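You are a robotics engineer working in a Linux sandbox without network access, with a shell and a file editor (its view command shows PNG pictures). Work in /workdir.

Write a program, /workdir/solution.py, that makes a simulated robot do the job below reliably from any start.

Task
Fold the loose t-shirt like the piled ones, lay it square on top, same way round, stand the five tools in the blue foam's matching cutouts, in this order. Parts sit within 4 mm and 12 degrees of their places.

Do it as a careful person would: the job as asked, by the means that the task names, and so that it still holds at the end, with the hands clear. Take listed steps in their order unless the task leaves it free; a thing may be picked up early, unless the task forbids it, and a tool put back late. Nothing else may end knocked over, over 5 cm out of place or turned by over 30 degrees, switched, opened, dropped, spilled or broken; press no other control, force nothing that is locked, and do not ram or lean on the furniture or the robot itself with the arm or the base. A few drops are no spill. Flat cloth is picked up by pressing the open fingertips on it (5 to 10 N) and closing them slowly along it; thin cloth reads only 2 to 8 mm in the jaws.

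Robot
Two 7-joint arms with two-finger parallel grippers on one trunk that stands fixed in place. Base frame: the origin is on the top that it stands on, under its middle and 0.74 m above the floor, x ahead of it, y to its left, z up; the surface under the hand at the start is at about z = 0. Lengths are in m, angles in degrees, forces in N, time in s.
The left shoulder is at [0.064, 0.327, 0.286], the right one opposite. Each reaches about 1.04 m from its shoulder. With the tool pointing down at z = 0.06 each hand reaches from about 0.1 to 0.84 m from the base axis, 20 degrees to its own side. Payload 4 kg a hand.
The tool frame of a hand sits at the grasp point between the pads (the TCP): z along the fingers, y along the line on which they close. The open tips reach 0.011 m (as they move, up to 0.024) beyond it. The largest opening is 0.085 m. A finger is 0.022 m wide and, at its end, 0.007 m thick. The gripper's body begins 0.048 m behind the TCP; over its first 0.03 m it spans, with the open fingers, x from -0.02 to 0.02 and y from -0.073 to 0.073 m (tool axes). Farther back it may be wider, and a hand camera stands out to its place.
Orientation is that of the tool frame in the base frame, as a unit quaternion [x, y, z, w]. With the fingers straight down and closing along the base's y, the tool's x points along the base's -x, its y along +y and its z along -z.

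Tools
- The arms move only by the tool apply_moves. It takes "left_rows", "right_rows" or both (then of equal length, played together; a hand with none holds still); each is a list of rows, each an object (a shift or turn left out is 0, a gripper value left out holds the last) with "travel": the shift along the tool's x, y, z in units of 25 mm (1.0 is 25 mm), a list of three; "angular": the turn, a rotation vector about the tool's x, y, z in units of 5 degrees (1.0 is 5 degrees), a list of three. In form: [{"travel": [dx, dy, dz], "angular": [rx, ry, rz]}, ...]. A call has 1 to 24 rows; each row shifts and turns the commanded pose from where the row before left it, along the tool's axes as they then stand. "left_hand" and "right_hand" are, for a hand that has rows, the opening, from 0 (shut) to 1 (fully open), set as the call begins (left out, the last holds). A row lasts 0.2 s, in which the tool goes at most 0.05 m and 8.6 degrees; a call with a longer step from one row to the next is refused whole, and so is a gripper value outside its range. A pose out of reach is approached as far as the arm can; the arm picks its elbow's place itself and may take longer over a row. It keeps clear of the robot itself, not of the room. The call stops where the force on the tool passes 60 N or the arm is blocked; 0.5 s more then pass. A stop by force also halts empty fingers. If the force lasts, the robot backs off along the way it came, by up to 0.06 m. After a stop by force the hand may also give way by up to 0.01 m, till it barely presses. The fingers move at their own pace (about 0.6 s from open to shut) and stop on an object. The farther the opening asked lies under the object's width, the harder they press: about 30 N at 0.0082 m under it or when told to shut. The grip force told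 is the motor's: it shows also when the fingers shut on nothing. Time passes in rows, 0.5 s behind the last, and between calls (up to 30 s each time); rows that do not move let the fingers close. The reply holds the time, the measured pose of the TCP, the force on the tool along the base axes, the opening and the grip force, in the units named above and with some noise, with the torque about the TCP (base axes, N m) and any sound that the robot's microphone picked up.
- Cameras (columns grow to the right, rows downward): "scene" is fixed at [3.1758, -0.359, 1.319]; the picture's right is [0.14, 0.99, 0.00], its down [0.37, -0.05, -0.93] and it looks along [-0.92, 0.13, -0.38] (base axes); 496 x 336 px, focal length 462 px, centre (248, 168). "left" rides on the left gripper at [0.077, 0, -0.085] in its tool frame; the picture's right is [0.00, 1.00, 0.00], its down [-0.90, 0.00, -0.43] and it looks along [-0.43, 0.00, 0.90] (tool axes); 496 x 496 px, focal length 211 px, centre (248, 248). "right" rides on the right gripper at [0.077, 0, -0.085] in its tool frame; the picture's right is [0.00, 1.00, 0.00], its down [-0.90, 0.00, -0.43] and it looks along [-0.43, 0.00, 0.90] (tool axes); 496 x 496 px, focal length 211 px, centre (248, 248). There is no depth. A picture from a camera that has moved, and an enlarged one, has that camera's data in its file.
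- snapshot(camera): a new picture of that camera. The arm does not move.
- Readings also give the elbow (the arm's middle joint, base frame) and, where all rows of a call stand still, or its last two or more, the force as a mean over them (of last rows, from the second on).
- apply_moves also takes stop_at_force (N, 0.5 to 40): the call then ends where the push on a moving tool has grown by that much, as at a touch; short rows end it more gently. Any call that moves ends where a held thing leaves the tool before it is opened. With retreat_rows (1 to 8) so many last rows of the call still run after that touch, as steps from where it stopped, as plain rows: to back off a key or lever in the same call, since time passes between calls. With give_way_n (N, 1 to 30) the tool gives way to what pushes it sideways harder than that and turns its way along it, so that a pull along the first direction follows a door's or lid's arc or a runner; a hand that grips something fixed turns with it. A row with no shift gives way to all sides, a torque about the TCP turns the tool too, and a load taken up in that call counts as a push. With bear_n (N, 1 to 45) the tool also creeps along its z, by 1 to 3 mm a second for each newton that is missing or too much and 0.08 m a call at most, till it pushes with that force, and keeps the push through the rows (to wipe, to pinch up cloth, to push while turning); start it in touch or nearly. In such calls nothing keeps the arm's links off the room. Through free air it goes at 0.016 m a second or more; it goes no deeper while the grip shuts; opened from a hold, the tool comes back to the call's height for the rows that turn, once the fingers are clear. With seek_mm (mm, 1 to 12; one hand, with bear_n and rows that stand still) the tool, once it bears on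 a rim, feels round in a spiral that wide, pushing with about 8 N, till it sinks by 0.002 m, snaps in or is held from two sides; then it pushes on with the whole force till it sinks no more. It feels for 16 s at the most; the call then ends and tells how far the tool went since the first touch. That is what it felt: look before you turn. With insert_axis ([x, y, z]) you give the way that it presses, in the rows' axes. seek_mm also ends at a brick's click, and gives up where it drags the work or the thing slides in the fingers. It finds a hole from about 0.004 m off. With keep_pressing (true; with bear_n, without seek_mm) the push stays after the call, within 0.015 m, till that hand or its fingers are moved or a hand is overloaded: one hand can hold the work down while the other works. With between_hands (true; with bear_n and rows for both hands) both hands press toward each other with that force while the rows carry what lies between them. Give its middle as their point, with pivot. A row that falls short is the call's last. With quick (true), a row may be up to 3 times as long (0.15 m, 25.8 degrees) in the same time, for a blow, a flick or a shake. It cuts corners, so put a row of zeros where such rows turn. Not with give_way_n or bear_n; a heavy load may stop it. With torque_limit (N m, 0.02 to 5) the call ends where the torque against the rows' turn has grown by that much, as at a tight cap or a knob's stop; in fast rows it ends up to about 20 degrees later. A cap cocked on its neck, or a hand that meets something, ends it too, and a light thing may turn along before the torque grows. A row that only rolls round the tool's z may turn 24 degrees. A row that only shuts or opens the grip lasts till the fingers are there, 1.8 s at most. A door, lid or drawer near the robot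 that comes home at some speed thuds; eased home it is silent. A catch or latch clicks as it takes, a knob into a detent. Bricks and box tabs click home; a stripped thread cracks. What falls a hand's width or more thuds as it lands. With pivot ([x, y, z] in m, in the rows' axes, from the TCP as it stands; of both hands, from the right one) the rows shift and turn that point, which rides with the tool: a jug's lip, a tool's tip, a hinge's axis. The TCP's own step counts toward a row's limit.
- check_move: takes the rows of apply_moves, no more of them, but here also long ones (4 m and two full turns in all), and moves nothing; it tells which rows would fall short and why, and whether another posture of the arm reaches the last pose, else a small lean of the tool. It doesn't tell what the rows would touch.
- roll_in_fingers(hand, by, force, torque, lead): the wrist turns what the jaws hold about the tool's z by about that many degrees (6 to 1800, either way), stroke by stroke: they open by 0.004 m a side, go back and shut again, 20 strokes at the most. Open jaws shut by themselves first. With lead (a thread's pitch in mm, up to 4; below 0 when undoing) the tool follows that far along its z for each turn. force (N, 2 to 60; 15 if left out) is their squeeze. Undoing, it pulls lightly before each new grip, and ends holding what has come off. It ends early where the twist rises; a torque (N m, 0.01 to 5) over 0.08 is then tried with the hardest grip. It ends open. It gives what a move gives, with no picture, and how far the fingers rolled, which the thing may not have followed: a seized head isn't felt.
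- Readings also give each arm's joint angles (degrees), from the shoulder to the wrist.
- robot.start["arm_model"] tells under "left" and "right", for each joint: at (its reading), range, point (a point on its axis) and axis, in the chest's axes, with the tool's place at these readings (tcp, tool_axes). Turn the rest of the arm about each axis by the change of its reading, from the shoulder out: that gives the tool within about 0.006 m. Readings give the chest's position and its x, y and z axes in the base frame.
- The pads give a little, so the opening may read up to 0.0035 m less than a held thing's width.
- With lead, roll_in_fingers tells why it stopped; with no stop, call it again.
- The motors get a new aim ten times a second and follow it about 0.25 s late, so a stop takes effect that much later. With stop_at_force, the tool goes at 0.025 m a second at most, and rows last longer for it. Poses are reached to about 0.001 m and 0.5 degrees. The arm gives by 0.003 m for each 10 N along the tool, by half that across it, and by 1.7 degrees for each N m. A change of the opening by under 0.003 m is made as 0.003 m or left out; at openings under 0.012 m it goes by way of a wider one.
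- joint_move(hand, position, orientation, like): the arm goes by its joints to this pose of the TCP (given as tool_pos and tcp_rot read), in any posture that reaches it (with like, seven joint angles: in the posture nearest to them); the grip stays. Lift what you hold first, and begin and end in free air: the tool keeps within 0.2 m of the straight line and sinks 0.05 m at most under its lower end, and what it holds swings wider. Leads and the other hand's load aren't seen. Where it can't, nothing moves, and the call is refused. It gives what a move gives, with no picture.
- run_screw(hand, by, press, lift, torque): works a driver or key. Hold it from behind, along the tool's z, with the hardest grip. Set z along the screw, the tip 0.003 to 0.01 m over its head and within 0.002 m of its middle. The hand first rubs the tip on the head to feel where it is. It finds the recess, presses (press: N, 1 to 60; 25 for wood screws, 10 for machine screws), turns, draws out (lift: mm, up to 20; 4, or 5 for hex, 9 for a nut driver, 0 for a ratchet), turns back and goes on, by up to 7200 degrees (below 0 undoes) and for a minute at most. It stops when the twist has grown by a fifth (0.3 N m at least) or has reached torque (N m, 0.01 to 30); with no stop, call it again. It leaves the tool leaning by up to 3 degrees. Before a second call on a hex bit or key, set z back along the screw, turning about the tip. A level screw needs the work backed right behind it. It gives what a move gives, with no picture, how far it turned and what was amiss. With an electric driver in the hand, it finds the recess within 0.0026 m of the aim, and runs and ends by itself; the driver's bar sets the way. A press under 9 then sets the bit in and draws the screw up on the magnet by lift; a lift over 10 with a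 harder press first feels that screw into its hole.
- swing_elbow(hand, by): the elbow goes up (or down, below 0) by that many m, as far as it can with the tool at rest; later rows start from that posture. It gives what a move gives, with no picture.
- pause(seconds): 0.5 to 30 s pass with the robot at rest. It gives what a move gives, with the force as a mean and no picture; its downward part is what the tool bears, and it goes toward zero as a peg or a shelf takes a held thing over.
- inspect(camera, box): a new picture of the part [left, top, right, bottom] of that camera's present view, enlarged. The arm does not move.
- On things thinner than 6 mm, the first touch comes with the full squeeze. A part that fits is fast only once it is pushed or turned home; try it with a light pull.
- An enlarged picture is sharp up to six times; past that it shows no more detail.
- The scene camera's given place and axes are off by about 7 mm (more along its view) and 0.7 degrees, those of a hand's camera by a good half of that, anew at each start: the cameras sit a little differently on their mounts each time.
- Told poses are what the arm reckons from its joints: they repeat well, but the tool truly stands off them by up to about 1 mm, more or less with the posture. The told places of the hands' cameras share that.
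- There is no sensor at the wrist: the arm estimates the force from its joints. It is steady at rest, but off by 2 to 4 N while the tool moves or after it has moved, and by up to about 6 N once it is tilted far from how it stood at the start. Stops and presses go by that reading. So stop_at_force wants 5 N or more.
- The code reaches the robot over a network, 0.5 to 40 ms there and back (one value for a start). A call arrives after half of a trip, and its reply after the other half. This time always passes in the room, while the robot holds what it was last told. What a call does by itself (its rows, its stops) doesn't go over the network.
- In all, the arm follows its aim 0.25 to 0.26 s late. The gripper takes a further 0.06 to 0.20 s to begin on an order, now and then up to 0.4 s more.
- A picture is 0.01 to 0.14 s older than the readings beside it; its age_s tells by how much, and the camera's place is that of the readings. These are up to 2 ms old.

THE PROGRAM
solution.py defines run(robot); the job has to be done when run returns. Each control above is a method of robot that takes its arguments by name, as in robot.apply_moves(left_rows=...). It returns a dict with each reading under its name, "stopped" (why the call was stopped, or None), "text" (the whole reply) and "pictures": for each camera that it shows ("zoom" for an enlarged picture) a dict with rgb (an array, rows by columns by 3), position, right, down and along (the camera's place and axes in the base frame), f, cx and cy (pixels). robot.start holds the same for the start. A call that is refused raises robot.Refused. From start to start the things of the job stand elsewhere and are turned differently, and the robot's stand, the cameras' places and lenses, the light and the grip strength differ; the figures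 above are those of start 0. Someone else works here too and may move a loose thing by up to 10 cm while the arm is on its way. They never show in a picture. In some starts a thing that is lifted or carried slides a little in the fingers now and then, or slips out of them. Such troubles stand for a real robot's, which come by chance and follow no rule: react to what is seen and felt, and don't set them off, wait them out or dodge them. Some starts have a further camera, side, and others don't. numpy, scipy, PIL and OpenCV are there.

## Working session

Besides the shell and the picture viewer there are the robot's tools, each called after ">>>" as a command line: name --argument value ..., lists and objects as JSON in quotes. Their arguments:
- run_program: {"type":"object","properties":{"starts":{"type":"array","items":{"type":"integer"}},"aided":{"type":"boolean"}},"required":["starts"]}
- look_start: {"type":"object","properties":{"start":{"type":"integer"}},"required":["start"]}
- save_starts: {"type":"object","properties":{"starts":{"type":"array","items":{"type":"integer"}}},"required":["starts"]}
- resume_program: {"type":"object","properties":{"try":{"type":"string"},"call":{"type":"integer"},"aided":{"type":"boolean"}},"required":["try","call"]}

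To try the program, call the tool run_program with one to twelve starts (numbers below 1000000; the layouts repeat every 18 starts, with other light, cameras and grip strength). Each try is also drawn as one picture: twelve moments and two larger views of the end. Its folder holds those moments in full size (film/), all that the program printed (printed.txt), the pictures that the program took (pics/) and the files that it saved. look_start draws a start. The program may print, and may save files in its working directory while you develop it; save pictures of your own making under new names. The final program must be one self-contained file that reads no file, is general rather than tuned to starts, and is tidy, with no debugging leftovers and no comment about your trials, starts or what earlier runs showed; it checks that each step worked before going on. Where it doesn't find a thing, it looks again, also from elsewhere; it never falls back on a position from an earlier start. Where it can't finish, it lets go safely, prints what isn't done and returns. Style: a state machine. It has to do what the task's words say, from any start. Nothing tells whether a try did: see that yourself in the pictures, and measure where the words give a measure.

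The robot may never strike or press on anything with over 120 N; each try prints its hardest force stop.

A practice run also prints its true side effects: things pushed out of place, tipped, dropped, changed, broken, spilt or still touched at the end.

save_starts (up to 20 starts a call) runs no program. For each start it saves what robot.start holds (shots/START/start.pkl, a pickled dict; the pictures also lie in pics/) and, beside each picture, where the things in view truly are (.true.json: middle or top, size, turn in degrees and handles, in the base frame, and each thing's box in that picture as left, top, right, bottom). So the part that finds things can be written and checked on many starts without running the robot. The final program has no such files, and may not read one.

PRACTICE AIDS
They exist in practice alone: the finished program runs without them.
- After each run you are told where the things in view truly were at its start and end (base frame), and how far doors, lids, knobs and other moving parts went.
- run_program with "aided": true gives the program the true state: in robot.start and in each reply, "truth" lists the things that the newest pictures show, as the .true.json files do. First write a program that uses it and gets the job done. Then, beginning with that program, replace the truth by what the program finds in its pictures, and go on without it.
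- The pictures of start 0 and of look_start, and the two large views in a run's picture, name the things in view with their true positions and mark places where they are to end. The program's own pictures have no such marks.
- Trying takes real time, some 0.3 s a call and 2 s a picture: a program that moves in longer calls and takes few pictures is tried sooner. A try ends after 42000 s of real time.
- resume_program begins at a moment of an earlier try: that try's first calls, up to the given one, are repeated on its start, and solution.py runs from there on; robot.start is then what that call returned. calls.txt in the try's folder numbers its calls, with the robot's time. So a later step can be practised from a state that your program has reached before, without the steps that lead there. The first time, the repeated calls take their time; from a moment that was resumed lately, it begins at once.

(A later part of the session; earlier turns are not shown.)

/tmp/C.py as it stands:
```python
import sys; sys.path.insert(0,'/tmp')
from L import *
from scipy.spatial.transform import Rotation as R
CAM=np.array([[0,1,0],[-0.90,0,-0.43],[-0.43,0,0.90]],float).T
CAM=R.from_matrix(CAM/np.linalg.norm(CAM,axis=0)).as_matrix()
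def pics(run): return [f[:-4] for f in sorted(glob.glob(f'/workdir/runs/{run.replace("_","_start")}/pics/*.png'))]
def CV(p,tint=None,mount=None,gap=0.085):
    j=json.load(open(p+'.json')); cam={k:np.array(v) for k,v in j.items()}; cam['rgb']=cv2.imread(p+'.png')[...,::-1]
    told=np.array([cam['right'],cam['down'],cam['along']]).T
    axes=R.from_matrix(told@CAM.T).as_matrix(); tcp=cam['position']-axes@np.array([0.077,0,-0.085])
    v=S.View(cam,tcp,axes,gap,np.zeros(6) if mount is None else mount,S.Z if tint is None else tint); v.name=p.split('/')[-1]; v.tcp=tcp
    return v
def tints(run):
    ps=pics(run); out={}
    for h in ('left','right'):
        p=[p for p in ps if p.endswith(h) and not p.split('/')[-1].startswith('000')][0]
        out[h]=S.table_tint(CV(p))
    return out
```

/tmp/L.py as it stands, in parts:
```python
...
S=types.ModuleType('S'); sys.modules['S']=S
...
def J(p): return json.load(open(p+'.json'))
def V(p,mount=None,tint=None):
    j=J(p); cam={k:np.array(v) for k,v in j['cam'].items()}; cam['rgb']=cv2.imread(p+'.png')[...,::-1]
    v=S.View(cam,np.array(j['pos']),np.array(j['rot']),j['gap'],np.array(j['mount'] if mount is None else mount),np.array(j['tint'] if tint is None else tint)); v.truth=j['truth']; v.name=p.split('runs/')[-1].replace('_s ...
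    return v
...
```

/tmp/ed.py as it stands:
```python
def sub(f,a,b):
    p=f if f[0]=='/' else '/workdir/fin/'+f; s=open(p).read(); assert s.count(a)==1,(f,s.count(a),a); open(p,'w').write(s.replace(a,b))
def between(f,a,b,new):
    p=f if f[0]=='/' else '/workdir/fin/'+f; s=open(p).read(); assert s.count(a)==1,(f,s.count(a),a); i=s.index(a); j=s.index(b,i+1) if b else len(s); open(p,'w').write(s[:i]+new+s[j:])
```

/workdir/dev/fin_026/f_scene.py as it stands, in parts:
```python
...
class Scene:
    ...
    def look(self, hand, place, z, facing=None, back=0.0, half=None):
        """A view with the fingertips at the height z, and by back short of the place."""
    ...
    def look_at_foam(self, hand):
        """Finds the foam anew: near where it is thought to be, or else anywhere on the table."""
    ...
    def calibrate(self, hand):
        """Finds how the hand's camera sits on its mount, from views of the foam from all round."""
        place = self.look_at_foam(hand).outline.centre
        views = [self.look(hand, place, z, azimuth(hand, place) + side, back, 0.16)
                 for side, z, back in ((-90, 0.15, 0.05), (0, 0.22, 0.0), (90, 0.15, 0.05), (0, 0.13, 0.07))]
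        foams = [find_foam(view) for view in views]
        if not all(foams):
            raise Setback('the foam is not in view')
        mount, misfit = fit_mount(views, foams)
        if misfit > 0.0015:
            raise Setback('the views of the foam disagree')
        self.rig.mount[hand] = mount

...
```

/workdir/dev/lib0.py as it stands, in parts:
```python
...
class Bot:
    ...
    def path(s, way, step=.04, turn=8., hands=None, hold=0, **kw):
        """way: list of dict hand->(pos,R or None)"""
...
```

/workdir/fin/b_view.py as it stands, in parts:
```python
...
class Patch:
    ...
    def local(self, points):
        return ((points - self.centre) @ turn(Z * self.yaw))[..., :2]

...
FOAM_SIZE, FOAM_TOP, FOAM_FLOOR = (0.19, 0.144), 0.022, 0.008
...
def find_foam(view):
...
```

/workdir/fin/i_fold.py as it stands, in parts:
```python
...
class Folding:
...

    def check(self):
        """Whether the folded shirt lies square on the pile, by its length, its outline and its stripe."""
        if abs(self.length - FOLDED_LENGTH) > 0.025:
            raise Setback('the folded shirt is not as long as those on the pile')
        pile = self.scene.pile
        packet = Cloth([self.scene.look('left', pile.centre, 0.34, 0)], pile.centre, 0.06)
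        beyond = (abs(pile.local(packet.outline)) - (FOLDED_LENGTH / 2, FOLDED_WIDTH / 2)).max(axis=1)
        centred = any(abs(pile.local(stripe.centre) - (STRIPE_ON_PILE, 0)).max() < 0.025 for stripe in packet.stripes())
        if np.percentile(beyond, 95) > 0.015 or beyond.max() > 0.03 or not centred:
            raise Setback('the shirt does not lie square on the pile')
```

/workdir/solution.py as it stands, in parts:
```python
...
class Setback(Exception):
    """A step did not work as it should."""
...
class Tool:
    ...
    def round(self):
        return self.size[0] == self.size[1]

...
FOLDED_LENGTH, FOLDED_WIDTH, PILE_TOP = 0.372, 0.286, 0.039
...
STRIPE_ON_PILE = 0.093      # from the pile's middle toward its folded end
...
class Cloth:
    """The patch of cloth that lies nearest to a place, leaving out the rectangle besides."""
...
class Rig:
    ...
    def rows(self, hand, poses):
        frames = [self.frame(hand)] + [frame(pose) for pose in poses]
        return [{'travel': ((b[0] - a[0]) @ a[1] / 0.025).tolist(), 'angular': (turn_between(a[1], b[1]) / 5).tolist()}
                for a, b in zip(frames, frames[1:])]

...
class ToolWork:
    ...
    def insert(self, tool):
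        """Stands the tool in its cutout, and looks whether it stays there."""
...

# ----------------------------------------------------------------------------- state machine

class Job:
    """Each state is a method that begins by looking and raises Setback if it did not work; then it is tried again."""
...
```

View /workdir/v/a.png

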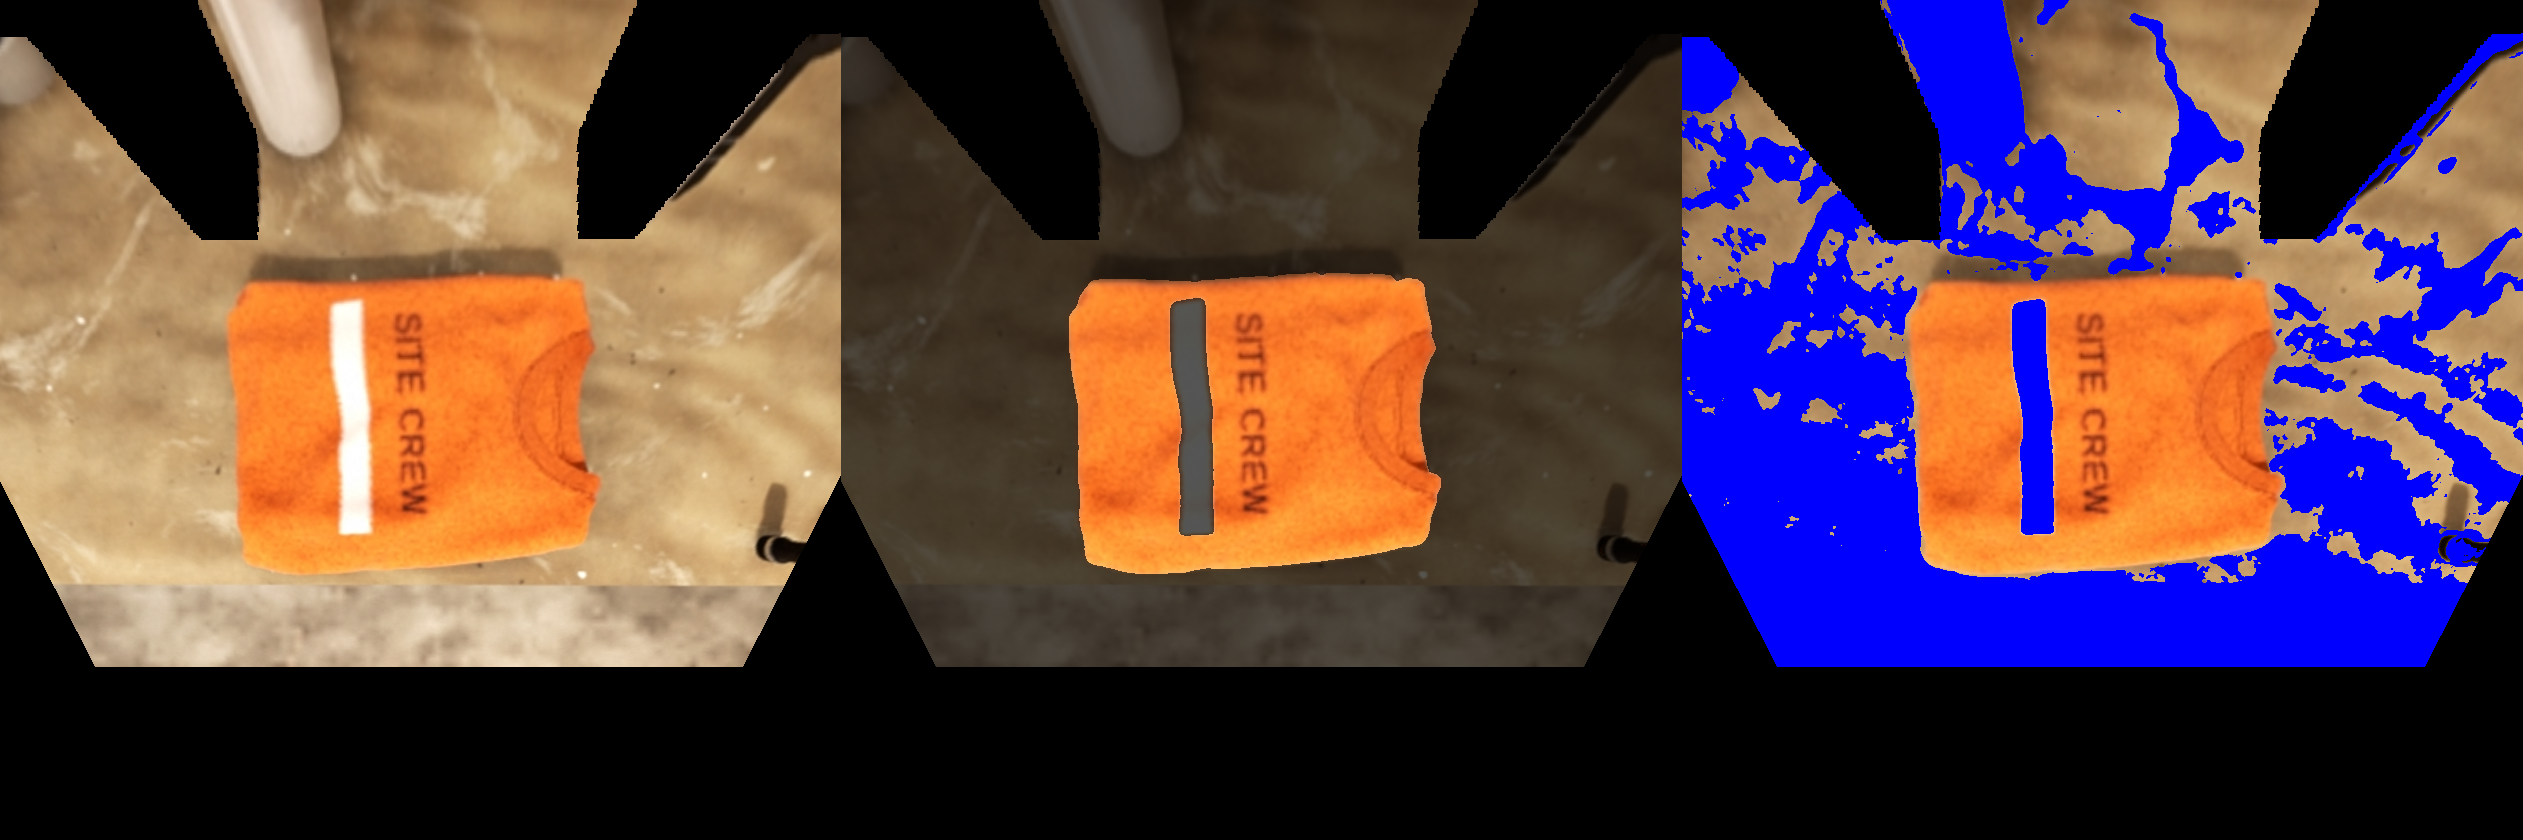

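```bash
cd /workdir; cp -r fin dev/fin_028; grep -n "\.whole\|look_at_foam" fin/*.py; cat /tmp/ed.py; cat fin/h_toolwork.py
```

```text
fin/f_scene.py:42:    def look_at_foam(self, hand):
fin/f_scene.py:50:            if foam and foam.whole:
fin/f_scene.py:72:        place = self.look_at_foam(hand).outline.centre
fin/h_toolwork.py:298:        cutout = self.scene.look_at_foam(hand).cutouts.get(tool.name)
fin/h_toolwork.py:315:            foam = self.scene.look_at_foam(hand)
fin/j_job.py:68:        self.scene.look_at_foam('right')
fin/j_job.py:83:        self.foam_home = self.foam_home or self.scene.look_at_foam('right').outline

def sub(f,a,b):
    p=f if f[0]=='/' else '/workdir/fin/'+f; s=open(p).read(); assert s.count(a)==1,(f,s.count(a),a); open(p,'w').write(s.replace(a,b))
def between(f,a,b,new):
    p=f if f[0]=='/' else '/workdir/fin/'+f; s=open(p).read(); assert s.count(a)==1,(f,s.count(a),a); i=s.index(a); j=s.index(b,i+1) if b else len(s); open(p,'w').write(s[:i]+new+s[j:])
# ---------------------------------------------------------------------------- handling tools

PARKING = {'left': [vec(0.555, 0.94), vec(0.555, 0.87), vec(0.5, 0.965)],
           'right': [vec(0.53, -0.36), vec(0.42, -0.36), vec(0.32, -0.36)]}
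PAD_TO_TIP, FINGER_PLAY, CARRY_CLEARANCE = 0.012, 0.014, 0.018
# Where a tool is tried on its cutout, in mm along and across the fingers' pads.
SEARCH_PATTERN = [(0, 0), (2.2, 0), (-2.2, 0), (0, 2), (0, -2), (2.2, 1.7), (-2.2, -1.7), (2.2, -1.7), (-2.2, 1.7),
                  (4.4, 0), (-4.4, 0), (6.6, 0), (-6.6, 0), (0, 0)]


@dataclass
class Grasp:
    """How a hand holds a tool."""
    hand: str
    sighting: Sighting
    width: float        # between the pads
    pad: float          # height of the pads' middle over the tool's foot
    tilt: float         # lean of the fingers toward where the camera faces
    facing: float       # of the hand when it takes the tool
    ahead: float = 0.0  # of the pads' middle, from the tool's, toward where the camera faces

    @property
    def opening(self):
        return self.width + FINGER_PLAY * (1 if self.sighting.stands else 2)

    def pose(self, foot, facing, step=LONG_STEP):
        lean = self.tilt * heading(facing)
        pads = foot + self.pad * Z + self.ahead * heading(facing)
        return Pose(pads + PAD_TO_TIP * hand_axes(facing, lean)[:, 2], facing, lean, step)

    def foot(self, pose):
        return pose.tip - self.pose(vec(0, 0), pose.facing).tip

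    def room(self, foot, facing, obstacles):
        """How far the open fingers stay from the obstacles."""
        pose, half = self.pose(foot, facing), self.opening / 2
        fingers = np.vstack([block((-0.011, 0.011), (-half - 0.008, half + 0.008), (0,)),
                             block((-0.017, 0.017), (-half - 0.022, half + 0.022), (-0.04,))])
        points = pose.tip + fingers @ hand_axes(facing, pose.lean).T
        return min(np.maximum(shape.distance(points), points[:, 2] - top).min() for shape, top in obstacles)

    def strain(self, foot, facing):
        """How far the arm oversteps its range at a place and over it."""
        tips = np.array([at_height(foot, z) for z in (0.03, 0.1)])
        return arm_angles(self.hand, tips, self.tilt * heading(facing))[3].sum()

    def best_facing(self, foot, yaw, obstacles):
        """The merit and the facing that suit fingers and arm best, for a tool that has this yaw or is round."""
        bearing = azimuth(self.hand, foot)
        offs = range(-90, 91, 10) if self.sighting.footprint.corner else wrap(yaw - bearing + np.array([0, 180]))
        return max((min(self.room(foot, bearing + off, obstacles), 0.012) - 0.00003 * abs(off)
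                    - 0.002 * self.strain(foot, bearing + off), bearing + off) for off in offs if abs(off) < 130)


def grasp_of(sighting, tilt, facing=None):
    pad = sighting.tool.grip + PAD_TO_TIP if sighting.stands else max(0.019, sighting.height / 2)
    return Grasp(nearer_hand(sighting.centre), sighting, sighting.footprint.width, pad, tilt, facing)


def places_at(hand, *reaches):
    """Places on the hand's side of the table at these distances from its shoulder."""
    places = [SHOULDER[hand] * (1, 1, 0) + reach * heading(angle) for reach in reaches for angle in range(-60, 61, 5)]
    return [place for place in places if inside(place, TABLE, 0.06) and nearer_hand(place) == hand]


def route(grasp, start, goal, obstacles):
    """Close points along a low way between two places, each at the height of what has to be cleared there."""
    radius = max(np.hypot(grasp.sighting.footprint.length, grasp.width) / 2, grasp.width / 2 + 0.02) + 0.008

    def heights(points):
        ramps = [top - 2 * np.maximum(shape.distance(points) - radius, 0) for shape, top in obstacles]
        return np.maximum(np.max(ramps, axis=0), 0)

    def ways(vias, count):
        share = np.linspace(0, 1, count)[:, None]
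        vias = vias[:, None]
        return np.concatenate([start + share * (vias - start), vias + share * (goal - vias)], axis=1) * (1, 1, 0)

    vias = np.vstack([(start + goal) / 2, block(np.arange(0.22, 0.58, 0.035), np.arange(-0.36, 0.97, 0.035), (0,))])
    points = ways(vias, 40)
    outward = points - at_height(SHOULDER[grasp.hand], 0)
    leans = grasp.tilt * outward / np.linalg.norm(outward, axis=2, keepdims=True)
    near_edge = ~inside(points, TABLE, 0.12)
    toll = 1 + near_edge + 60 * heights(points) + 4 * arm_angles(grasp.hand, points + 0.04 * Z, leans)[3]
    best = np.argmin((np.linalg.norm(np.diff(points, axis=1), axis=2) * toll[:, 1:]).sum(axis=1))
    points = ways(vias[best:best + 1], 200)[0]
    points[:, 2] = heights(points)
    return points


class ToolWork:
    """Picking up, carrying and setting down the tools."""

    def __init__(self, scene):
        self.scene, self.rig = scene, scene.rig
        self.grasp = None

    def plan_grasp(self, sighting, *goals):
        """The grasp for a tool, with no more tilt than the reach calls for, there and at the goals."""
        obstacles, options = self.scene.obstacles(sighting.tool), []
        for grasp in (grasp_of(sighting, tilt) for tilt in range(-30, 31, 5)):
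            merit, grasp.facing = grasp.best_facing(sighting.foot, sighting.footprint.yaw, obstacles)
            merit -= 0.002 * sum(grasp.strain(goal, azimuth(grasp.hand, goal)) for goal in goals)
            options.append((merit - 0.0005 * abs(grasp.tilt), grasp))
        return max(options, key=lambda option: option[0])[1]

    def pick(self, grasp):
        """Grips a tool; higher up than planned, if the fingers meet something beside it."""
        hand, sighting, foot, facing = grasp.hand, grasp.sighting, grasp.sighting.foot, grasp.facing
        if apart(self.rig.tip(hand), foot) > 0.12:
            self.rig.withdraw(OTHER[hand])
            self.rig.travel(hand, grasp.pose(at_height(foot, SAFE_HEIGHT), facing))
        over = foot + Z * (sighting.height - grasp.pad + 0.025)
        self.rig.move({hand: grasp.pose(at_height(foot, max(over[2], 0.07)), facing)}, {hand: grasp.pose(over, facing)},
                      fingers=grasp.opening)
        touched = self.rig.move({hand: grasp.pose(foot, facing, 0.005)}, touch=8)
        short = grasp.foot(self.rig.pose(hand))[2] - foot[2]
        if touched and short > 0.006:
            grasp = replace(grasp, pad=grasp.pad + short + 0.002)
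            if grasp.pad > sighting.height + PAD_TO_TIP - 0.008:
                raise Setback(f'the fingers came down on something at the {sighting.tool.name}')
            self.rig.move({hand: grasp.pose(foot, facing)})
        self.rig.stay([hand], fingers=0)
        if not -0.011 < self.rig.gap(hand) - grasp.width < 0.004:
            raise Setback(f'the {sighting.tool.name} is not in the fingers')
        off = grasp.foot(self.rig.pose(hand)) - foot
        self.grasp = replace(grasp, pad=grasp.pad + off[2], ahead=off @ heading(facing))

    def take(self, sighting, *goals):
        """Picks a tool up, after putting aside any other one that leaves the fingers no room."""
        grasp = self.plan_grasp(sighting, *goals)
        in_the_way = [other.tool for other in self.scene.sightings.values()
                      if other is not sighting and grasp.room(sighting.foot, grasp.facing, [other.obstacle]) < 0.001]
        for tool in in_the_way:
            self.pick(self.plan_grasp(self.scene.locate(tool)))
            self.put_aside()
        self.pick(self.plan_grasp(self.scene.locate(sighting.tool), *goals) if in_the_way else grasp)

    def check_hold(self):
        if self.rig.gap(self.grasp.hand) < self.grasp.width - 0.012:
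            raise Setback(f'the {self.grasp.sighting.tool.name} has slipped out')

    def carry(self, goal, facing, *further_obstacles):
        """Takes the held tool to over the goal, as low as the things on the way allow."""
        grasp, start = self.grasp, self.rig.pose(self.grasp.hand)
        obstacles = [*self.scene.obstacles(grasp.sighting.tool), *further_obstacles]
        points = route(grasp, grasp.foot(start), goal, obstacles) + Z * CARRY_CLEARANCE
        points = np.vstack([grasp.foot(start), points])
        gone = np.append(0, np.cumsum(np.linalg.norm(np.diff(points, axis=0), axis=1)))
        shares = np.linspace(0, 1, int(gone[-1] / 0.022) + 2)[1:]
        feet = np.array([np.interp(shares * gone[-1], gone, column) for column in points.T]).T
        turning = np.clip((shares * gone[-1] - gone[1]) / (gone[-1] - gone[1] + 1e-9), 0, 1)
        self.rig.move(*({grasp.hand: grasp.pose(foot, start.facing + share * (facing - start.facing), 0.025)}
                        for foot, share in zip(feet, turning)))
        self.check_hold()

    def feel_down(self, foot, facing):
        """Lowers the held tool till it touches; gives the height that its foot should have then."""
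        hand = self.grasp.hand
        over = at_height(foot, self.grasp.foot(self.rig.pose(hand))[2])
        self.rig.move({hand: self.grasp.pose(over, facing)})
        self.rig.move({hand: self.grasp.pose(over, facing)},
                      {hand: self.grasp.pose(foot - 0.006 * Z, facing, 0.004)}, touch=7)
        self.check_hold()
        return self.grasp.foot(self.rig.pose(hand))[2]

    def release(self):
        """Opens the fingers a little and draws them off; notes where the tool should be now."""
        grasp, self.grasp = self.grasp, None
        pose, old = self.rig.pose(grasp.hand), grasp.sighting
        axes = turn(Z * (pose.facing - grasp.facing)) @ old.axes
        self.scene.sightings[old.tool.name] = Sighting(old.tool, grasp.foot(pose) + Z * old.height / 2, axes)
        self.rig.stay([grasp.hand], fingers=max(self.rig.gap(grasp.hand), grasp.width - 0.007) + FINGER_PLAY)
        back = pose.tip - 0.055 * hand_axes(pose.facing, pose.lean)[:, 2]
        self.rig.move({grasp.hand: replace(pose, tip=back)}, {grasp.hand: Pose(at_height(back, SAFE_HEIGHT))})

    def set_down(self, place, facing, *further_obstacles):
        self.carry(place, facing, *further_obstacles)
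        self.feel_down(place, facing)
        self.release()

    def roomiest(self, hand, tool, places, lane=(0.0,)):
        """The one of these places that has most room, also at the distances lane outward from it."""
        obstacles = [*self.scene.obstacles(tool), self.scene.foam_leeway()]

        def room(points):
            return min(shape.distance(points).min() for shape, _ in obstacles)

        def merit(place):
            way = place + np.outer(lane, heading(azimuth(hand, place)))
            return min(room(place), 0.04) + min(room(way), 0.1) - 0.05 * apart(place, self.rig.tip(hand))

        best = max(places, key=merit)
        return best, room(best)

    def put_aside(self):
        """Gets rid of a held tool, or notes where it has slipped out."""
        hand, tool = self.grasp.hand, self.grasp.sighting.tool
        try:
            self.check_hold()
            places = places_at(hand, 0.4, 0.45, 0.5, 0.55) + PARKING[hand]
            strains = np.array([self.grasp.strain(place, azimuth(hand, place)) for place in places])
            place, _ = self.roomiest(hand, tool, np.array(places)[strains < strains.min() + 8])
            self.set_down(place, azimuth(hand, place), self.scene.foam_leeway())
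        finally:
            if self.grasp:
                self.release()

    def upright(self, tool):
        """Locates the tool and sees that it stands on the table. If it lies, the right hand tips it up."""
        for _ in range(9):
            sighting = self.scene.locate(tool)
            if sighting.stands and self.scene.foam.outline.distance(sighting.centre) > 0:
                return sighting
            goal, room = self.roomiest('right', tool, places_at('right', 0.58), np.arange(-0.2, 0.07, 0.02))
            if room < 0.025:
                raise Setback(f'there is no room to stand the {tool.name} up')
            bearing, yaw = azimuth('right', goal), sighting.footprint.yaw
            place = goal - 0.05 * heading(bearing)
            period = 360 if abs(sighting.axes[:, 2] @ heading(yaw)) > 0.9 else 180      # 180: either end may go up
            askew = wrap(yaw - bearing, period)
            if not sighting.stands and apart(sighting.centre, place) < 0.025 and abs(askew) < 25:
                self.tip_up(sighting, bearing + askew, goal)
                continue
            self.take(sighting, place)
            outward = azimuth(self.grasp.hand, place)
            self.set_down(place, outward + np.clip(wrap(self.grasp.facing - askew - outward, period), -110, 110))
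        raise Setback(f'the {tool.name} does not come to stand')

    def tip_up(self, sighting, facing, goal):
        """Turns the end of the tool that points away from the arm upward, and stands it at the goal."""
        self.pick(grasp_of(sighting, -30, facing))
        grasp, half = self.grasp, sighting.footprint.length / 2
        high = replace(grasp, pad=np.hypot(half, sighting.height / 2) + CARRY_CLEARANCE)
        self.rig.move(*({grasp.hand: replace(high, tilt=tilt).pose(foot, facing, 0.02)}
                        for tilt, foot in zip(np.linspace(-30, 60, 14), np.linspace(sighting.foot, goal, 14))))
        raised = turn(90 * np.cross(heading(facing), Z)) @ sighting.axes
        self.grasp = replace(grasp, sighting=replace(sighting, axes=raised), pad=max(half, 0.019), tilt=60)
        self.feel_down(goal, facing)
        self.release()

    def is_parked(self, tool):
        sighting = self.scene.sightings.get(tool.name)
        return sighting and min(apart(sighting.centre, place) for hand in HANDS for place in PARKING[hand]) < 0.02

    def park(self, tool):
        """Puts the tool at the table's edge, out of the shirt's way."""
        sighting = self.scene.locate(tool)
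        hand, obstacles, shape = nearer_hand(sighting.centre), self.scene.obstacles(tool), sighting.footprint

        def room(place):
            ends = place + np.outer((-0.5, 0, 0.5), heading(azimuth(hand, place)) * (shape.length - shape.width))
            return min(0.022, min(other.distance(ends).min() for other, _ in obstacles) - shape.width / 2)

        place = max(PARKING[hand], key=room)
        if room(place) < 0.012:
            raise Setback(f'there is no room to park the {tool.name}')
        self.take(sighting, place)
        self.set_down(place, azimuth(hand, place))
        self.scene.locate(tool)
        if not self.is_parked(tool):
            raise Setback(f'the {tool.name} has not stayed where it was put')

    def check_foam(self, hand):
        if self.scene.foam.has_moved(self.rig.view(hand)):
            raise Setback('the foam has moved')

    def seat(self, cutout, facing):
        """Lowers the held tool to its cutout's floor. If it has shifted in the fingers, it is tried a bit aside."""
        hand, heights = self.grasp.hand, []
        for along, across in SEARCH_PATTERN:
            self.check_foam(hand)
            foot = at_height(cutout.centre + turn(Z * facing) @ vec(along, across) / 1000, FOAM_FLOOR)
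            heights.append(self.feel_down(foot, facing))
            if heights[-1] < FOAM_FLOOR + 0.003:
                return self.check_foam(hand)
            clear = max(heights[-1], FOAM_TOP) + CARRY_CLEARANCE
            self.rig.move({hand: self.grasp.pose(at_height(foot, clear), facing, 0.02)})
            tipped_in = heights[-1] < FOAM_TOP - 0.004
            hangs_low = sum(height > FOAM_TOP + 0.009 for height in heights) > 1
            if tipped_in or hangs_low:
                break
        raise Setback(f'the {self.grasp.sighting.tool.name} does not go into its cutout')

    def is_seated(self, tool):
        sighting, cutout = self.scene.sightings.get(tool.name), self.scene.foam.cutouts.get(tool.name)
        return (sighting and cutout and sighting.stands and apart(sighting.centre, cutout.centre) < 0.006
                and (tool.round or abs(wrap(sighting.footprint.yaw - cutout.yaw, 180)) < 10))

    def check_seat(self, tool):
        self.scene.locate(tool)
        if not self.is_seated(tool):
            raise Setback(f'the {tool.name} does not stand in its cutout')

    def insert(self, tool):
        """Stands the tool in its cutout, and looks whether it stays there."""
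        hand = nearer_hand(self.upright(tool).centre)
        cutout = self.scene.look_at_foam(hand).cutouts.get(tool.name)
        if not cutout:
            raise Setback(f'the cutout for the {tool.name} is not in view')
        sighting = self.scene.locate(tool)
        if nearer_hand(sighting.centre) != hand or not sighting.stands:
            raise Setback(f'the {tool.name} has moved')
        self.take(sighting, cutout.centre)
        foot = at_height(cutout.centre, FOAM_FLOOR)
        facing = self.grasp.best_facing(foot, cutout.yaw, self.scene.obstacles(tool))[1]
        self.carry(cutout.centre, facing, self.scene.foam_leeway())
        self.seat(cutout, facing)
        self.release()
        self.check_seat(tool)

    def drag_foam(self, goal, hand='right'):
        """Slides the foam to the goal, holding it by the wall between the level's slot and its edge."""
        for _ in range(4):
            foam = self.scene.look_at_foam(hand)
            outline, slot = foam.outline, foam.cutouts.get('level')
            turned = wrap(goal.yaw - outline.yaw, 180)
            if apart(outline.centre, goal.centre) < 0.006 and abs(turned) < 4:
                return
            if not slot:
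                raise Setback('the slot by which the foam is held is not in view')
            aside = outline.local(slot.centre)[1]
            wall = (outline.width - slot.width) / 2 - abs(aside)
            grip = slot.centre + np.sign(aside) * (slot.width + wall) / 2 * heading(outline.yaw + 90)
            facing, low = handy(hand, grip, outline.yaw), FOAM_FLOOR + 0.0035

            def at(point, z, step, yaw=0.0):
                return {hand: Pose(at_height(point, z), facing + yaw, 0 * Z, step)}

            self.rig.move(at(grip, 0.1, LONG_STEP), at(grip, FOAM_TOP + 0.015, LONG_STEP), fingers=wall + 0.012)
            if self.rig.move(at(grip, FOAM_TOP + 0.015, LONG_STEP), at(grip, low, 0.005), touch=8):
                raise Setback('the fingers came down on the foam')
            self.rig.stay([hand], fingers=wall - 0.005)
            if self.rig.squeeze(hand) < 5:
                raise Setback('the foam is not in the fingers')
            self.rig.move(at(goal.centre + turn(Z * turned) @ (grip - outline.centre), low, 0.02, turned))
            self.rig.stay([hand], fingers=wall + 0.012)
            self.rig.rise([hand])
        raise Setback('the foam does not come to its place')
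```

```bash
cd /workdir; cat fin/c_tools.py; cat dev/mk2.py
```

```text
# ------------------------------------------------------------------------------------- tools

@dataclass
class Tool:
    name: str
    size: tuple         # length, width and height when it stands
    grip: float         # how far above its foot the fingertips take it
    parts: list         # (colour, corners over its foot) of convex parts, the most telling first
    marks: tuple = ()   # further colours that show on it

    @property
    def round(self):
        return self.size[0] == self.size[1]

    @property
    def rests(self):
        """The ways it can lie on a level top, standing first."""
        return [turn(r) for r in ([0 * Z, 90 * Y] if self.round else [0 * Z, 90 * Y, 90 * X, 180 * X])]


BUTTON_RADIUS, RING_HEIGHT = 0.007, 0.018      # of the penlight
SHACKLE_LEG = prism(0.006, 0.006, 0.003, 0.044, 0.068)
TOOLS = [
    Tool('level', (0.09, 0.018, 0.034), 0.019,
         [('red', prism(0.09, 0.018, 0.002, 0, 0.032)), ('yellow', prism(0.03, 0.008, 0.001, 0.029, 0.034))]),
    Tool('tape', (0.06, 0.05, 0.034), 0.016,
         [('purple', prism(0.06, 0.05, 0.016, 0, 0.033)), ('white', prism(0.026, 0.018, 0.001, 0.033, 0.034))]),
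    Tool('jar', (0.044, 0.044, 0.057), 0.028,
         [('green', prism(0.044, 0.044, 0.022, 0.046, 0.057)), ('white', prism(0.042, 0.042, 0.021, 0, 0.046))]),
    Tool('penlight', (0.031, 0.031, 0.072), 0.039,
         [('black', prism(0.024, 0.024, 0.012, 0.016, 0.07)), ('black', prism(0.031, 0.031, 0.0155, 0, 0.016)),
          ('orange', prism(0.014, 0.014, 0.007, 0.07, 0.072))], ('dark', 'white')),
    Tool('padlock', (0.038, 0.022, 0.076), 0.022,
         [('yellow', prism(0.038, 0.022, 0.002, 0, 0.044)), ('white', SHACKLE_LEG + 0.012 * X),
          ('white', SHACKLE_LEG - 0.012 * X), ('white', prism(0.024, 0.006, 0.003, 0.068, 0.076))], ('cloth',)),
]


@dataclass
class Sighting:
    tool: Tool
    centre: np.ndarray
    axes: np.ndarray
    quality: float = 0.0

    @property
    def stands(self):
        return self.axes[2, 2] > 0.9

    @property
    def height(self):
        return abs(self.axes[2]) @ self.tool.size

    @property
    def foot(self):
        return self.centre - Z * self.height / 2

    @property
    def footprint(self):
        """Its place on the table. The fingers close across the width; a tool that lies points with its top."""
        across, along = sorted(np.argsort(abs(self.axes[2]))[:2])
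        if along != 2 or self.tool.size[across] > 0.07:
            across, along = along, across
        width = self.tool.size[across]
        corner = width / 2 if self.tool.round and self.stands else 0.0
        return Patch(self.centre, angle_of(self.axes[:, along]), self.tool.size[along], width, corner)

    @property
    def obstacle(self):
        return self.footprint, self.foot[2] + self.height

    def parts(self):
        """The corners of its parts, as far as they rise out of a cutout that it may stand in."""
        lowest = (-np.inf, -np.inf, FOAM_TOP if np.isclose(self.foot[2], FOAM_FLOOR) else 0.0)
        return [np.maximum(self.centre + (corners - Z * self.tool.size[2] / 2) @ self.axes.T, lowest)
                for _, corners in self.tool.parts]


class Match:
    """Scores poses of a tool by how well its drawn parts cover their colours near a patch of the view."""

    def __init__(self, view, tool, patch):
        self.view, self.tool = view, tool
        reach = 0.075 * view.focal / view.position[2]
        middle = patch.reshape(-1, 2).mean(axis=0)
        self.corner = np.maximum(middle - reach, 0).astype(int)
        window = np.s_[self.corner[1]:int(middle[1] + reach), self.corner[0]:int(middle[0] + reach)]
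        tones, self.clear = view.tones[window], view.clear[window]
        colours = [colour for colour, _ in tool.parts]
        self.own = colour_mask(tones, colours[0]) & self.clear
        foreign = ~colour_mask(tones, *colours, *tool.marks)
        self.weights = np.array([0] + [1 if colour == colours[0] else 0.5 for colour in colours])
        self.merit = np.zeros((len(colours) + 1,) + foreign.shape, np.float32)
        for k, colour in enumerate(colours, 1):
            merit = self.own - 1.0 * foreign if colour == colours[0] else colour_mask(tones, colour) / 2 - self.own / 4
            self.merit[k] = cv2.GaussianBlur(merit * self.clear, (0, 0), reach / 100)
        self.patch = cv2.drawContours(np.zeros(foreign.shape, np.uint8), [patch - self.corner], -1, 1, -1) > 0
        self.middle = np.argwhere(self.patch).mean(axis=0)[::-1] + self.corner

    def draw(self, sighting):
        canvas = np.zeros(self.clear.shape, np.uint8)
        parts = sighting.parts()
        toward = (self.view.position - sighting.centre) @ sighting.axes[:, 2]
        for k in np.argsort([corners[:, 2].mean() * toward for _, corners in self.tool.parts]):
            paint_hull(canvas, self.view.pixels(parts[k]) - self.corner, int(k) + 1)
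        return canvas

    def score(self, sighting):
        canvas = self.draw(sighting)
        rows, columns = np.nonzero(canvas)
        return self.merit[canvas[rows, columns], rows, columns].sum()

    def fit(self, rest, floor):
        """The best pose for one way of resting on a top at the height floor."""
        def pose(x, y, yaw):
            return Sighting(self.tool, vec(x, y, floor + abs(rest[2]) @ self.tool.size / 2), turn(Z * yaw) @ rest)

        def on_patch(yaw, share):
            part = pose(0, 0, yaw).parts()[0].mean(axis=0) * (share, share, 1)
            return np.append((self.view.points(self.middle, part[2]) - part)[:2], yaw)

        yaws = [0] if self.tool.round and rest[2, 2] > 0.9 else np.arange(0, 360, 15)
        best = max((on_patch(yaw, share) for yaw in yaws for share in (1, 0.4)), key=lambda p: self.score(pose(*p)))
        for step in (1, 0.25):
            simplex = best + np.vstack([np.zeros(3), np.diag([0.004, 0.004, 8]) * step])
            best = minimize(lambda p: -self.score(pose(*p)), best, method='Nelder-Mead',
                            options={'initial_simplex': simplex, 'maxfev': 60}).x
        found = pose(*best)
        canvas = self.draw(found)
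        possible = self.weights[canvas[self.clear]].sum() + (self.own & self.patch & (canvas == 0)).sum()
        found.quality = self.score(found) / (possible + 1)
        return self.right_way_round(found) if self.tool.name in ('level', 'tape') and rest[2, 0] < -0.9 else found

    def right_way_round(self, sighting):
        """A box on its end has the same outline either way round, so the mark on its top has to tell."""
        ways = [sighting, replace(sighting, axes=turn(180 * Z) @ sighting.axes)]
        hidden, shown = sorted(ways, key=lambda s: (self.view.position - s.centre) @ s.axes[:, 2])
        mark = self.draw(shown) == 2
        return shown if (mark & ~self.own).sum() > 0.25 * mark.sum() else hidden


def find_button(view, tool, rests_at):
    """The standing penlight, known by its orange button in a black ring; its shadow can look like the rest of it."""
    black = colour_mask(view.tones, 'dark', 'white').astype(float)     # glare turns it grey
    for contour in outlines(colour_mask(view.tones, 'orange')):
        pixels = contour.reshape(-1, 2)
        for _, floor in rests_at(view.points(pixels.mean(axis=0), tool.size[2]))[:1]:
            rim = view.points(pixels, floor + tool.size[2])
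            middle = rim.mean(axis=0)
            spokes = np.linalg.norm(rim - middle, axis=1, keepdims=True)
            if len(rim) > 12 and (abs(spokes - BUTTON_RADIUS) < 0.002).all():
                ring = view.pixels(middle + (rim - middle) * 0.01 / spokes)
                quality = map_coordinates(black, ring.T[::-1], order=0).mean()
                if quality > 0.6:
                    return Sighting(tool, middle - Z * tool.size[2] / 2, np.eye(3), quality)
    return None


def shows_ring(view, sighting):
    """Whether the penlight's bright ring is about where this sighting has it: a shadow has none."""
    toward = angle_of((view.position - sighting.centre) @ sighting.axes)
    arc = np.array([heading(toward + angle) for angle in range(-40, 41, 10)]) * sighting.tool.size[0] / 2
    heights = RING_HEIGHT - sighting.tool.size[2] / 2 + np.arange(-14, 15) / 1000
    pixels = view.pixels(sighting.centre + (arc + heights[:, None, None] * Z) @ sighting.axes.T)
    light = np.median(map_coordinates(view.tones[..., 2], pixels.T[::-1], order=1, mode='nearest'), axis=0)
    return (light[7:-7] > 1.6 * np.maximum(light[:-14], light[14:]) + 0.05).any()


def find_tool(view, tool, rests_at):
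    """The best sighting of the tool, or None. rests_at(place) lists the (axes, floor) that it may have there."""
    standing = tool.name == 'penlight' and find_button(view, tool, rests_at)
    if standing:
        return standing
    per_metre = view.focal / view.position[2]
    cloth = opened(closed(colour_mask(view.tones, 'cloth'), 0.008 * per_metre), 0.03 * per_metre)
    mask = colour_mask(view.tones, tool.parts[0][0]) & view.clear & ~cloth
    found = []
    for patch in outlines(opened(closed(mask, 0.011 * per_metre), 0.005 * per_metre)):
        rim = view.points(patch.reshape(-1, 2), tool.size[2] / 2)
        rests = rests_at(rim.mean(axis=0))
        if rests and 0.0003 < cv2.contourArea(np.float32(rim[:, :2])) < 0.009:
            match = Match(view, tool, patch)
            found += [match.fit(rest, floor) for rest, floor in rests]
    if tool.name == 'penlight':
        found += [replace(s, axes=s.axes @ turn(180 * X)) for s in found if not s.stands]
        found = [s for s in found if s.quality > 0.3 and shows_ring(view, s)]
    else:
        found = [s for s in found if s.quality > 0.42]
    return max(found, key=lambda s: s.quality + 0.05 * s.stands, default=None)


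import sys,pickle,glob,numpy as np
src=''.join(open(f).read() for f in sorted(glob.glob('/workdir/fin/?_*.py')))
if len(sys.argv)>1:
    K={}
    for f in glob.glob('/workdir/shots/*/start.pkl'):
        d=pickle.load(open(f,'rb')); K[tuple(float(x) for x in np.round(d['left_tool_pos'],3))]=int(f.split('/')[-2])
    src+=''.join(open('/workdir/dev/'+f).read()+'\n' for f in sys.argv[1:])+'KEYS='+repr(K)+'\n'
open('/workdir/solution.py','w').write(src); compile(src,'s','exec')
```

```bash
cd /workdir; cat > /tmp/e1.py <<'E'
import sys; sys.path.insert(0,'/tmp')
from ed import *
sub('b_view.py','''    @property
    def whole(self):
        return np.allclose((self.outline.length, self.outline.width), FOAM_SIZE, atol=0.007)
''','''    @property
    def scales(self):
        """Its length and width as seen, in shares of what they are."""
        return np.array([self.outline.length, self.outline.width]) / FOAM_SIZE
''')
sub('f_scene.py','''    def look_at_foam(self, hand):
        """Finds the foam anew: near where it is thought to be, or else anywhere on the table."""
''','''    def look_at_foam(self, hand, slack=0.04):
        """Finds the foam anew, whole but for a share slack of its size: where it was, or else anywhere on the table."""
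''')
sub('f_scene.py','if foam and foam.whole:','if foam and (abs(foam.scales - 1) < slack).all():')
sub('f_scene.py','''        """Finds how the hand's camera sits on its mount, from views of the foam from all round."""
        place = self.look_at_foam(hand).outline.centre
''','''        """Finds how the hand's camera sits on its mount: roughly from the foam's size, then from views all round."""
        foam = self.look_at_foam(hand, slack=0.12)
        place, view = foam.outline.centre, self.rig.view(hand)
        distance = (FOAM_TOP - view.position[2]) / view.axes[2, 2]
        self.rig.mount[hand][2] += distance * (1 - 1 / foam.scales.max())
''')
between('i_fold.py','''    def check(self):''','''

# ----------------------------------------------------------------------------- state machine''','''    def check(self):
        """Whether the folded shirt has the pile's size and lies square on it, front up and the same way round."""
        if abs(self.length - FOLDED_LENGTH) > 0.025:
            raise Setback('the folded shirt is not as long as those on the pile')
        pile = self.scene.pile
        packet = Cloth([self.scene.look('left', pile.centre, 0.34, 0)], pile.centre, 0.06)
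        beyond = (abs(pile.local(packet.outline)) - (FOLDED_LENGTH / 2, FOLDED_WIDTH / 2)).max(axis=1)
        stripes = [pile.local(stripe.centre) for stripe in packet.stripes()]
        centred = any(along > STRIPE_ON_PILE / 2 and abs(across) < 0.025 for along, across in stripes)
        if np.percentile(beyond, 95) > 0.015 or beyond.max() > 0.03 or not centred:
            raise Setback('the shirt does not lie square on the pile')
''')
E
python3 /tmp/e1.py; python3 dev/mk2.py; python3 dev/names.py; awk 'length>120' solution.py; diff dev/solution_clean_028.py solution.py
cat > /tmp/q5.py <<'E'
import sys; sys.path.insert(0,'/tmp')
from C import *
for run in ('028_5009','028_5011'):
    t=tints(run)['left']; p=[p for p in pics(run) if p.endswith('zoom')][0]
    v=CV(p,t); f=S.find_foam(v); m=np.zeros(6); m[2]=(S.FOAM_TOP-v.position[2])/v.axes[2,2]*(1-1/f.scales.max())
    g=S.find_foam(CV(p,t,m)); print(run,f.scales,len(f.cutouts),m[2].round(4),g.scales,len(g.cutouts))
E
python3 /tmp/q5.py
cat > /tmp/q6.py <<'E'
import sys; sys.path.insert(0,'/tmp')
from L import *
# calibrated foam looks of earlier runs: old test against new test
import random
fs=[f[:-5] for f in glob.glob('/workdir/runs/02[16]_start*/v*.json')]
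random.seed(1); random.shuffle(fs); n=0; rows=[]
for p in fs:
    j=J(p)
    if j['state'] not in ('stand_tools','return_foam','clear_foam') or not 480<j['cam']['f']<580 or j['cam']['position'][2]<.29: continue
    f=S.find_foam(V(p))
    if f: rows.append(f.scales)
    if len(rows)>=150: break
a=np.array(rows); old=(abs(a-1)*S.FOAM_SIZE<.007).all(1); new=(abs(a-1)<.04).all(1)
print(len(a),old.sum(),new.sum(),(old!=new).sum(),a[old].min(0),a[old].max(0))
E
timeout 400 python3 /tmp/q6.py
```

```text
undefined set()
unused {'survey', 'pat_fold', 'fetch_pile', 'retire', 'return_pile', 'return_foam', 'stand_tools', 'clear_foam', 'check_fold', 'park_tools'}
268,269c268,270
<     def whole(self):
<         return np.allclose((self.outline.length, self.outline.width), FOAM_SIZE, atol=0.007)
---
>     def scales(self):
>         """Its length and width as seen, in shares of what they are."""
>         return np.array([self.outline.length, self.outline.width]) / FOAM_SIZE
882,883c883,884
<     def look_at_foam(self, hand):
<         """Finds the foam anew: near where it is thought to be, or else anywhere on the table."""
---
>     def look_at_foam(self, hand, slack=0.04):
>         """Finds the foam anew, whole but for a share slack of its size: where it was, or else anywhere on the table."""
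890c891
<             if foam and foam.whole:
---
>             if foam and (abs(foam.scales - 1) < slack).all():
911,912c912,916
<         """Finds how the hand's camera sits on its mount, from views of the foam from all round."""
<         place = self.look_at_foam(hand).outline.centre
---
>         """Finds how the hand's camera sits on its mount: roughly from the foam's size, then from views all round."""
>         foam = self.look_at_foam(hand, slack=0.12)
>         place, view = foam.outline.centre, self.rig.view(hand)
>         distance = (FOAM_TOP - view.position[2]) / view.axes[2, 2]
>         self.rig.mount[hand][2] += distance * (1 - 1 / foam.scales.max())
028_5009 [0.9558 0.9556] 4 -0.0147 [1. 1.] 5
028_5011 [0.9579 0.9556] 4 -0.0139 [1. 1.] 5
150 147 147 0 [0.9895 0.9889] [1.0044 1.0044]Traceback (most recent call last):
  File "/tmp/e1.py", line 25, in <module>
    between('i_fold.py','''    def check(self):''','''
    ~~~~~~~^^^^^^^^^^^^^^^^^^^^^^^^^^^^^^^^^^^^^^^^^^^
    
    
    ...<10 lines>...
                raise Setback('the shirt does not lie square on the pile')
                ^^^^^^^^^^^^^^^^^^^^^^^^^^^^^^^^^^^^^^^^^^^^^^^^^^^^^^^^^^
    ''')
    ^^^^
  File "/tmp/ed.py", line 5, in between
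    p=f if f[0]=='/' else '/workdir/fin/'+f; s=open(p).read(); assert s.count(a)==1,(f,s.count(a),a); i=s.index(a); j=s.index(b,i+1) if b else len(s); open(p,'w').write(s[:i]+new+s[j:])
                                                                                                                      ~~~~~~~^^^^^^^
ValueError: substring not found
```

```bash
cd /workdir; cat > /tmp/e2.py <<'E'
import sys; sys.path.insert(0,'/tmp')
from ed import *
sub('i_fold.py','''        """Whether the folded shirt lies square on the pile, by its length, its outline and its stripe."""''','''        """Whether the folded shirt has the pile's size and lies square on it, front up and the same way round."""''')
sub('i_fold.py','''        centred = any(abs(pile.local(stripe.centre) - (STRIPE_ON_PILE, 0)).max() < 0.025 for stripe in packet.stripes())
''','''        stripes = [pile.local(stripe.centre) for stripe in packet.stripes()]
        centred = any(along > STRIPE_ON_PILE / 2 and abs(across) < 0.025 for along, across in stripes)
''')
E
python3 /tmp/e2.py; python3 dev/mk2.py; python3 dev/names.py; awk 'length>120' solution.py; diff dev/solution_clean_028.py solution.py | tail -14; cp solution.py dev/solution_clean_029.py
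```

```text
undefined set()
unused {'stand_tools', 'check_fold', 'pat_fold', 'retire', 'survey', 'return_pile', 'clear_foam', 'fetch_pile', 'park_tools', 'return_foam'}
>         """Finds how the hand's camera sits on its mount: roughly from the foam's size, then from views all round."""
>         foam = self.look_at_foam(hand, slack=0.12)
>         place, view = foam.outline.centre, self.rig.view(hand)
>         distance = (FOAM_TOP - view.position[2]) / view.axes[2, 2]
>         self.rig.mount[hand][2] += distance * (1 - 1 / foam.scales.max())
1655c1659
<         """Whether the folded shirt lies square on the pile, by its length, its outline and its stripe."""
---
>         """Whether the folded shirt has the pile's size and lies square on it, front up and the same way round."""
1661c1665,1666
<         centred = any(abs(pile.local(stripe.centre) - (STRIPE_ON_PILE, 0)).max() < 0.025 for stripe in packet.stripes())
---
>         stripes = [pile.local(stripe.centre) for stripe in packet.stripes()]
>         centred = any(along > STRIPE_ON_PILE / 2 and abs(across) < 0.025 for along, across in stripes)
```

>>> run_program --starts '[5009,5011]'

```text
start 5009: the program ran to its end; ended at 800 s after 508 calls; force stops 0; side effects: none; picture: runs/029_start5009/film.png
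truly, at the start (base frame, m): crew t-shirt middle [0.321, 0.264, 0.014], its own corners (two of the hem, then the upper outer ends) [[0.545, 0.089, 0.002], [0.534, 0.462, 0.002], [0.201, 0.527, 0.009], [0.228, 0.047, 0.002]], the middle of its top edge [0.18, 0.267, 0.002], 43% lying open; earplug jar middle [0.509, 0.046, 0.029], turned 165.0 degrees; pocket tape middle [0.434, -0.096, 0.017], turned 10.0 degrees; pocket level middle [0.535, -0.142, 0.017], turned -92.0 degrees; lockout padlock middle [0.512, 0.694, 0.038], turned 173.0 degrees; penlight middle [0.484, 0.744, 0.036], turned 33.0 degrees; tool foam middle [0.31, -0.105, 0.011], turned 90.0 degrees
truly, at the end (base frame, m): crew t-shirt middle [0.216, 0.734, 0.051], its own corners (two of the hem, then the upper outer ends) [[0.086, 0.702, 0.044], [0.12, 0.772, 0.048], [0.166, 0.686, 0.046], [0.175, 0.752, 0.053]], the middle of its top edge [0.025, 0.742, 0.042], 30% lying open; earplug jar middle [0.276, -0.161, 0.037], turned 113.0 degrees; pocket tape middle [0.278, -0.058, 0.025], turned 90.0 degrees; pocket level middle [0.355, -0.07, 0.025], turned -91.0 degrees; lockout padlock middle [0.356, -0.163, 0.046], turned 90.0 degrees; penlight middle [0.32, -0.115, 0.044], turned -150.0 degrees; folded crew t-shirt middle [0.193, 0.736, 0.029], turned 88.0 degrees; tool foam middle [0.31, -0.104, 0.011], turned 90.0 degrees
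park_tools: the padlock has not stayed where it was put
stand_tools: the level does not go into its cutout
Done.

start 5011: the program ran to its end; ended at 767 s after 467 calls; force stops 0; side effects: none; picture: runs/029_start5011/film.png
truly, at the start (base frame, m): crew t-shirt middle [0.296, 0.257, 0.014], its own corners (two of the hem, then the upper outer ends) [[0.525, 0.089, 0.002], [0.504, 0.461, 0.002], [0.17, 0.517, 0.009], [0.207, 0.039, 0.002]], the middle of its top edge [0.155, 0.257, 0.002], 42% lying open; earplug jar middle [0.428, -0.117, 0.029], turned 90.0 degrees; pocket tape middle [0.445, -0.213, 0.017], turned 85.0 degrees; pocket level middle [0.538, -0.21, 0.017], turned 75.0 degrees; lockout padlock middle [0.491, 0.652, 0.038], turned -177.0 degrees; penlight middle [0.526, 0.58, 0.036], turned -131.0 degrees; tool foam middle [0.31, -0.105, 0.011], turned 90.0 degrees
truly, at the end (base frame, m): crew t-shirt middle [0.208, 0.739, 0.049], its own corners (two of the hem, then the upper outer ends) [[0.061, 0.715, 0.041], [0.106, 0.782, 0.044], [0.138, 0.698, 0.04], [0.156, 0.8, 0.053]], the middle of its top edge [0.024, 0.774, 0.042], 30% lying open; earplug jar middle [0.274, -0.16, 0.037], turned 97.0 degrees; pocket tape middle [0.277, -0.061, 0.025], turned 90.0 degrees; pocket level middle [0.353, -0.073, 0.025], turned 90.0 degrees; lockout padlock middle [0.353, -0.165, 0.046], turned 89.0 degrees; penlight middle [0.317, -0.119, 0.044], turned -170.0 degrees; folded crew t-shirt middle [0.188, 0.737, 0.029], turned 80.0 degrees; folded crew t-shirt middle [0.183, 0.747, 0.009], turned 78.0 degrees; tool foam middle [0.309, -0.106, 0.011], turned 90.0 degrees
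Done.
```

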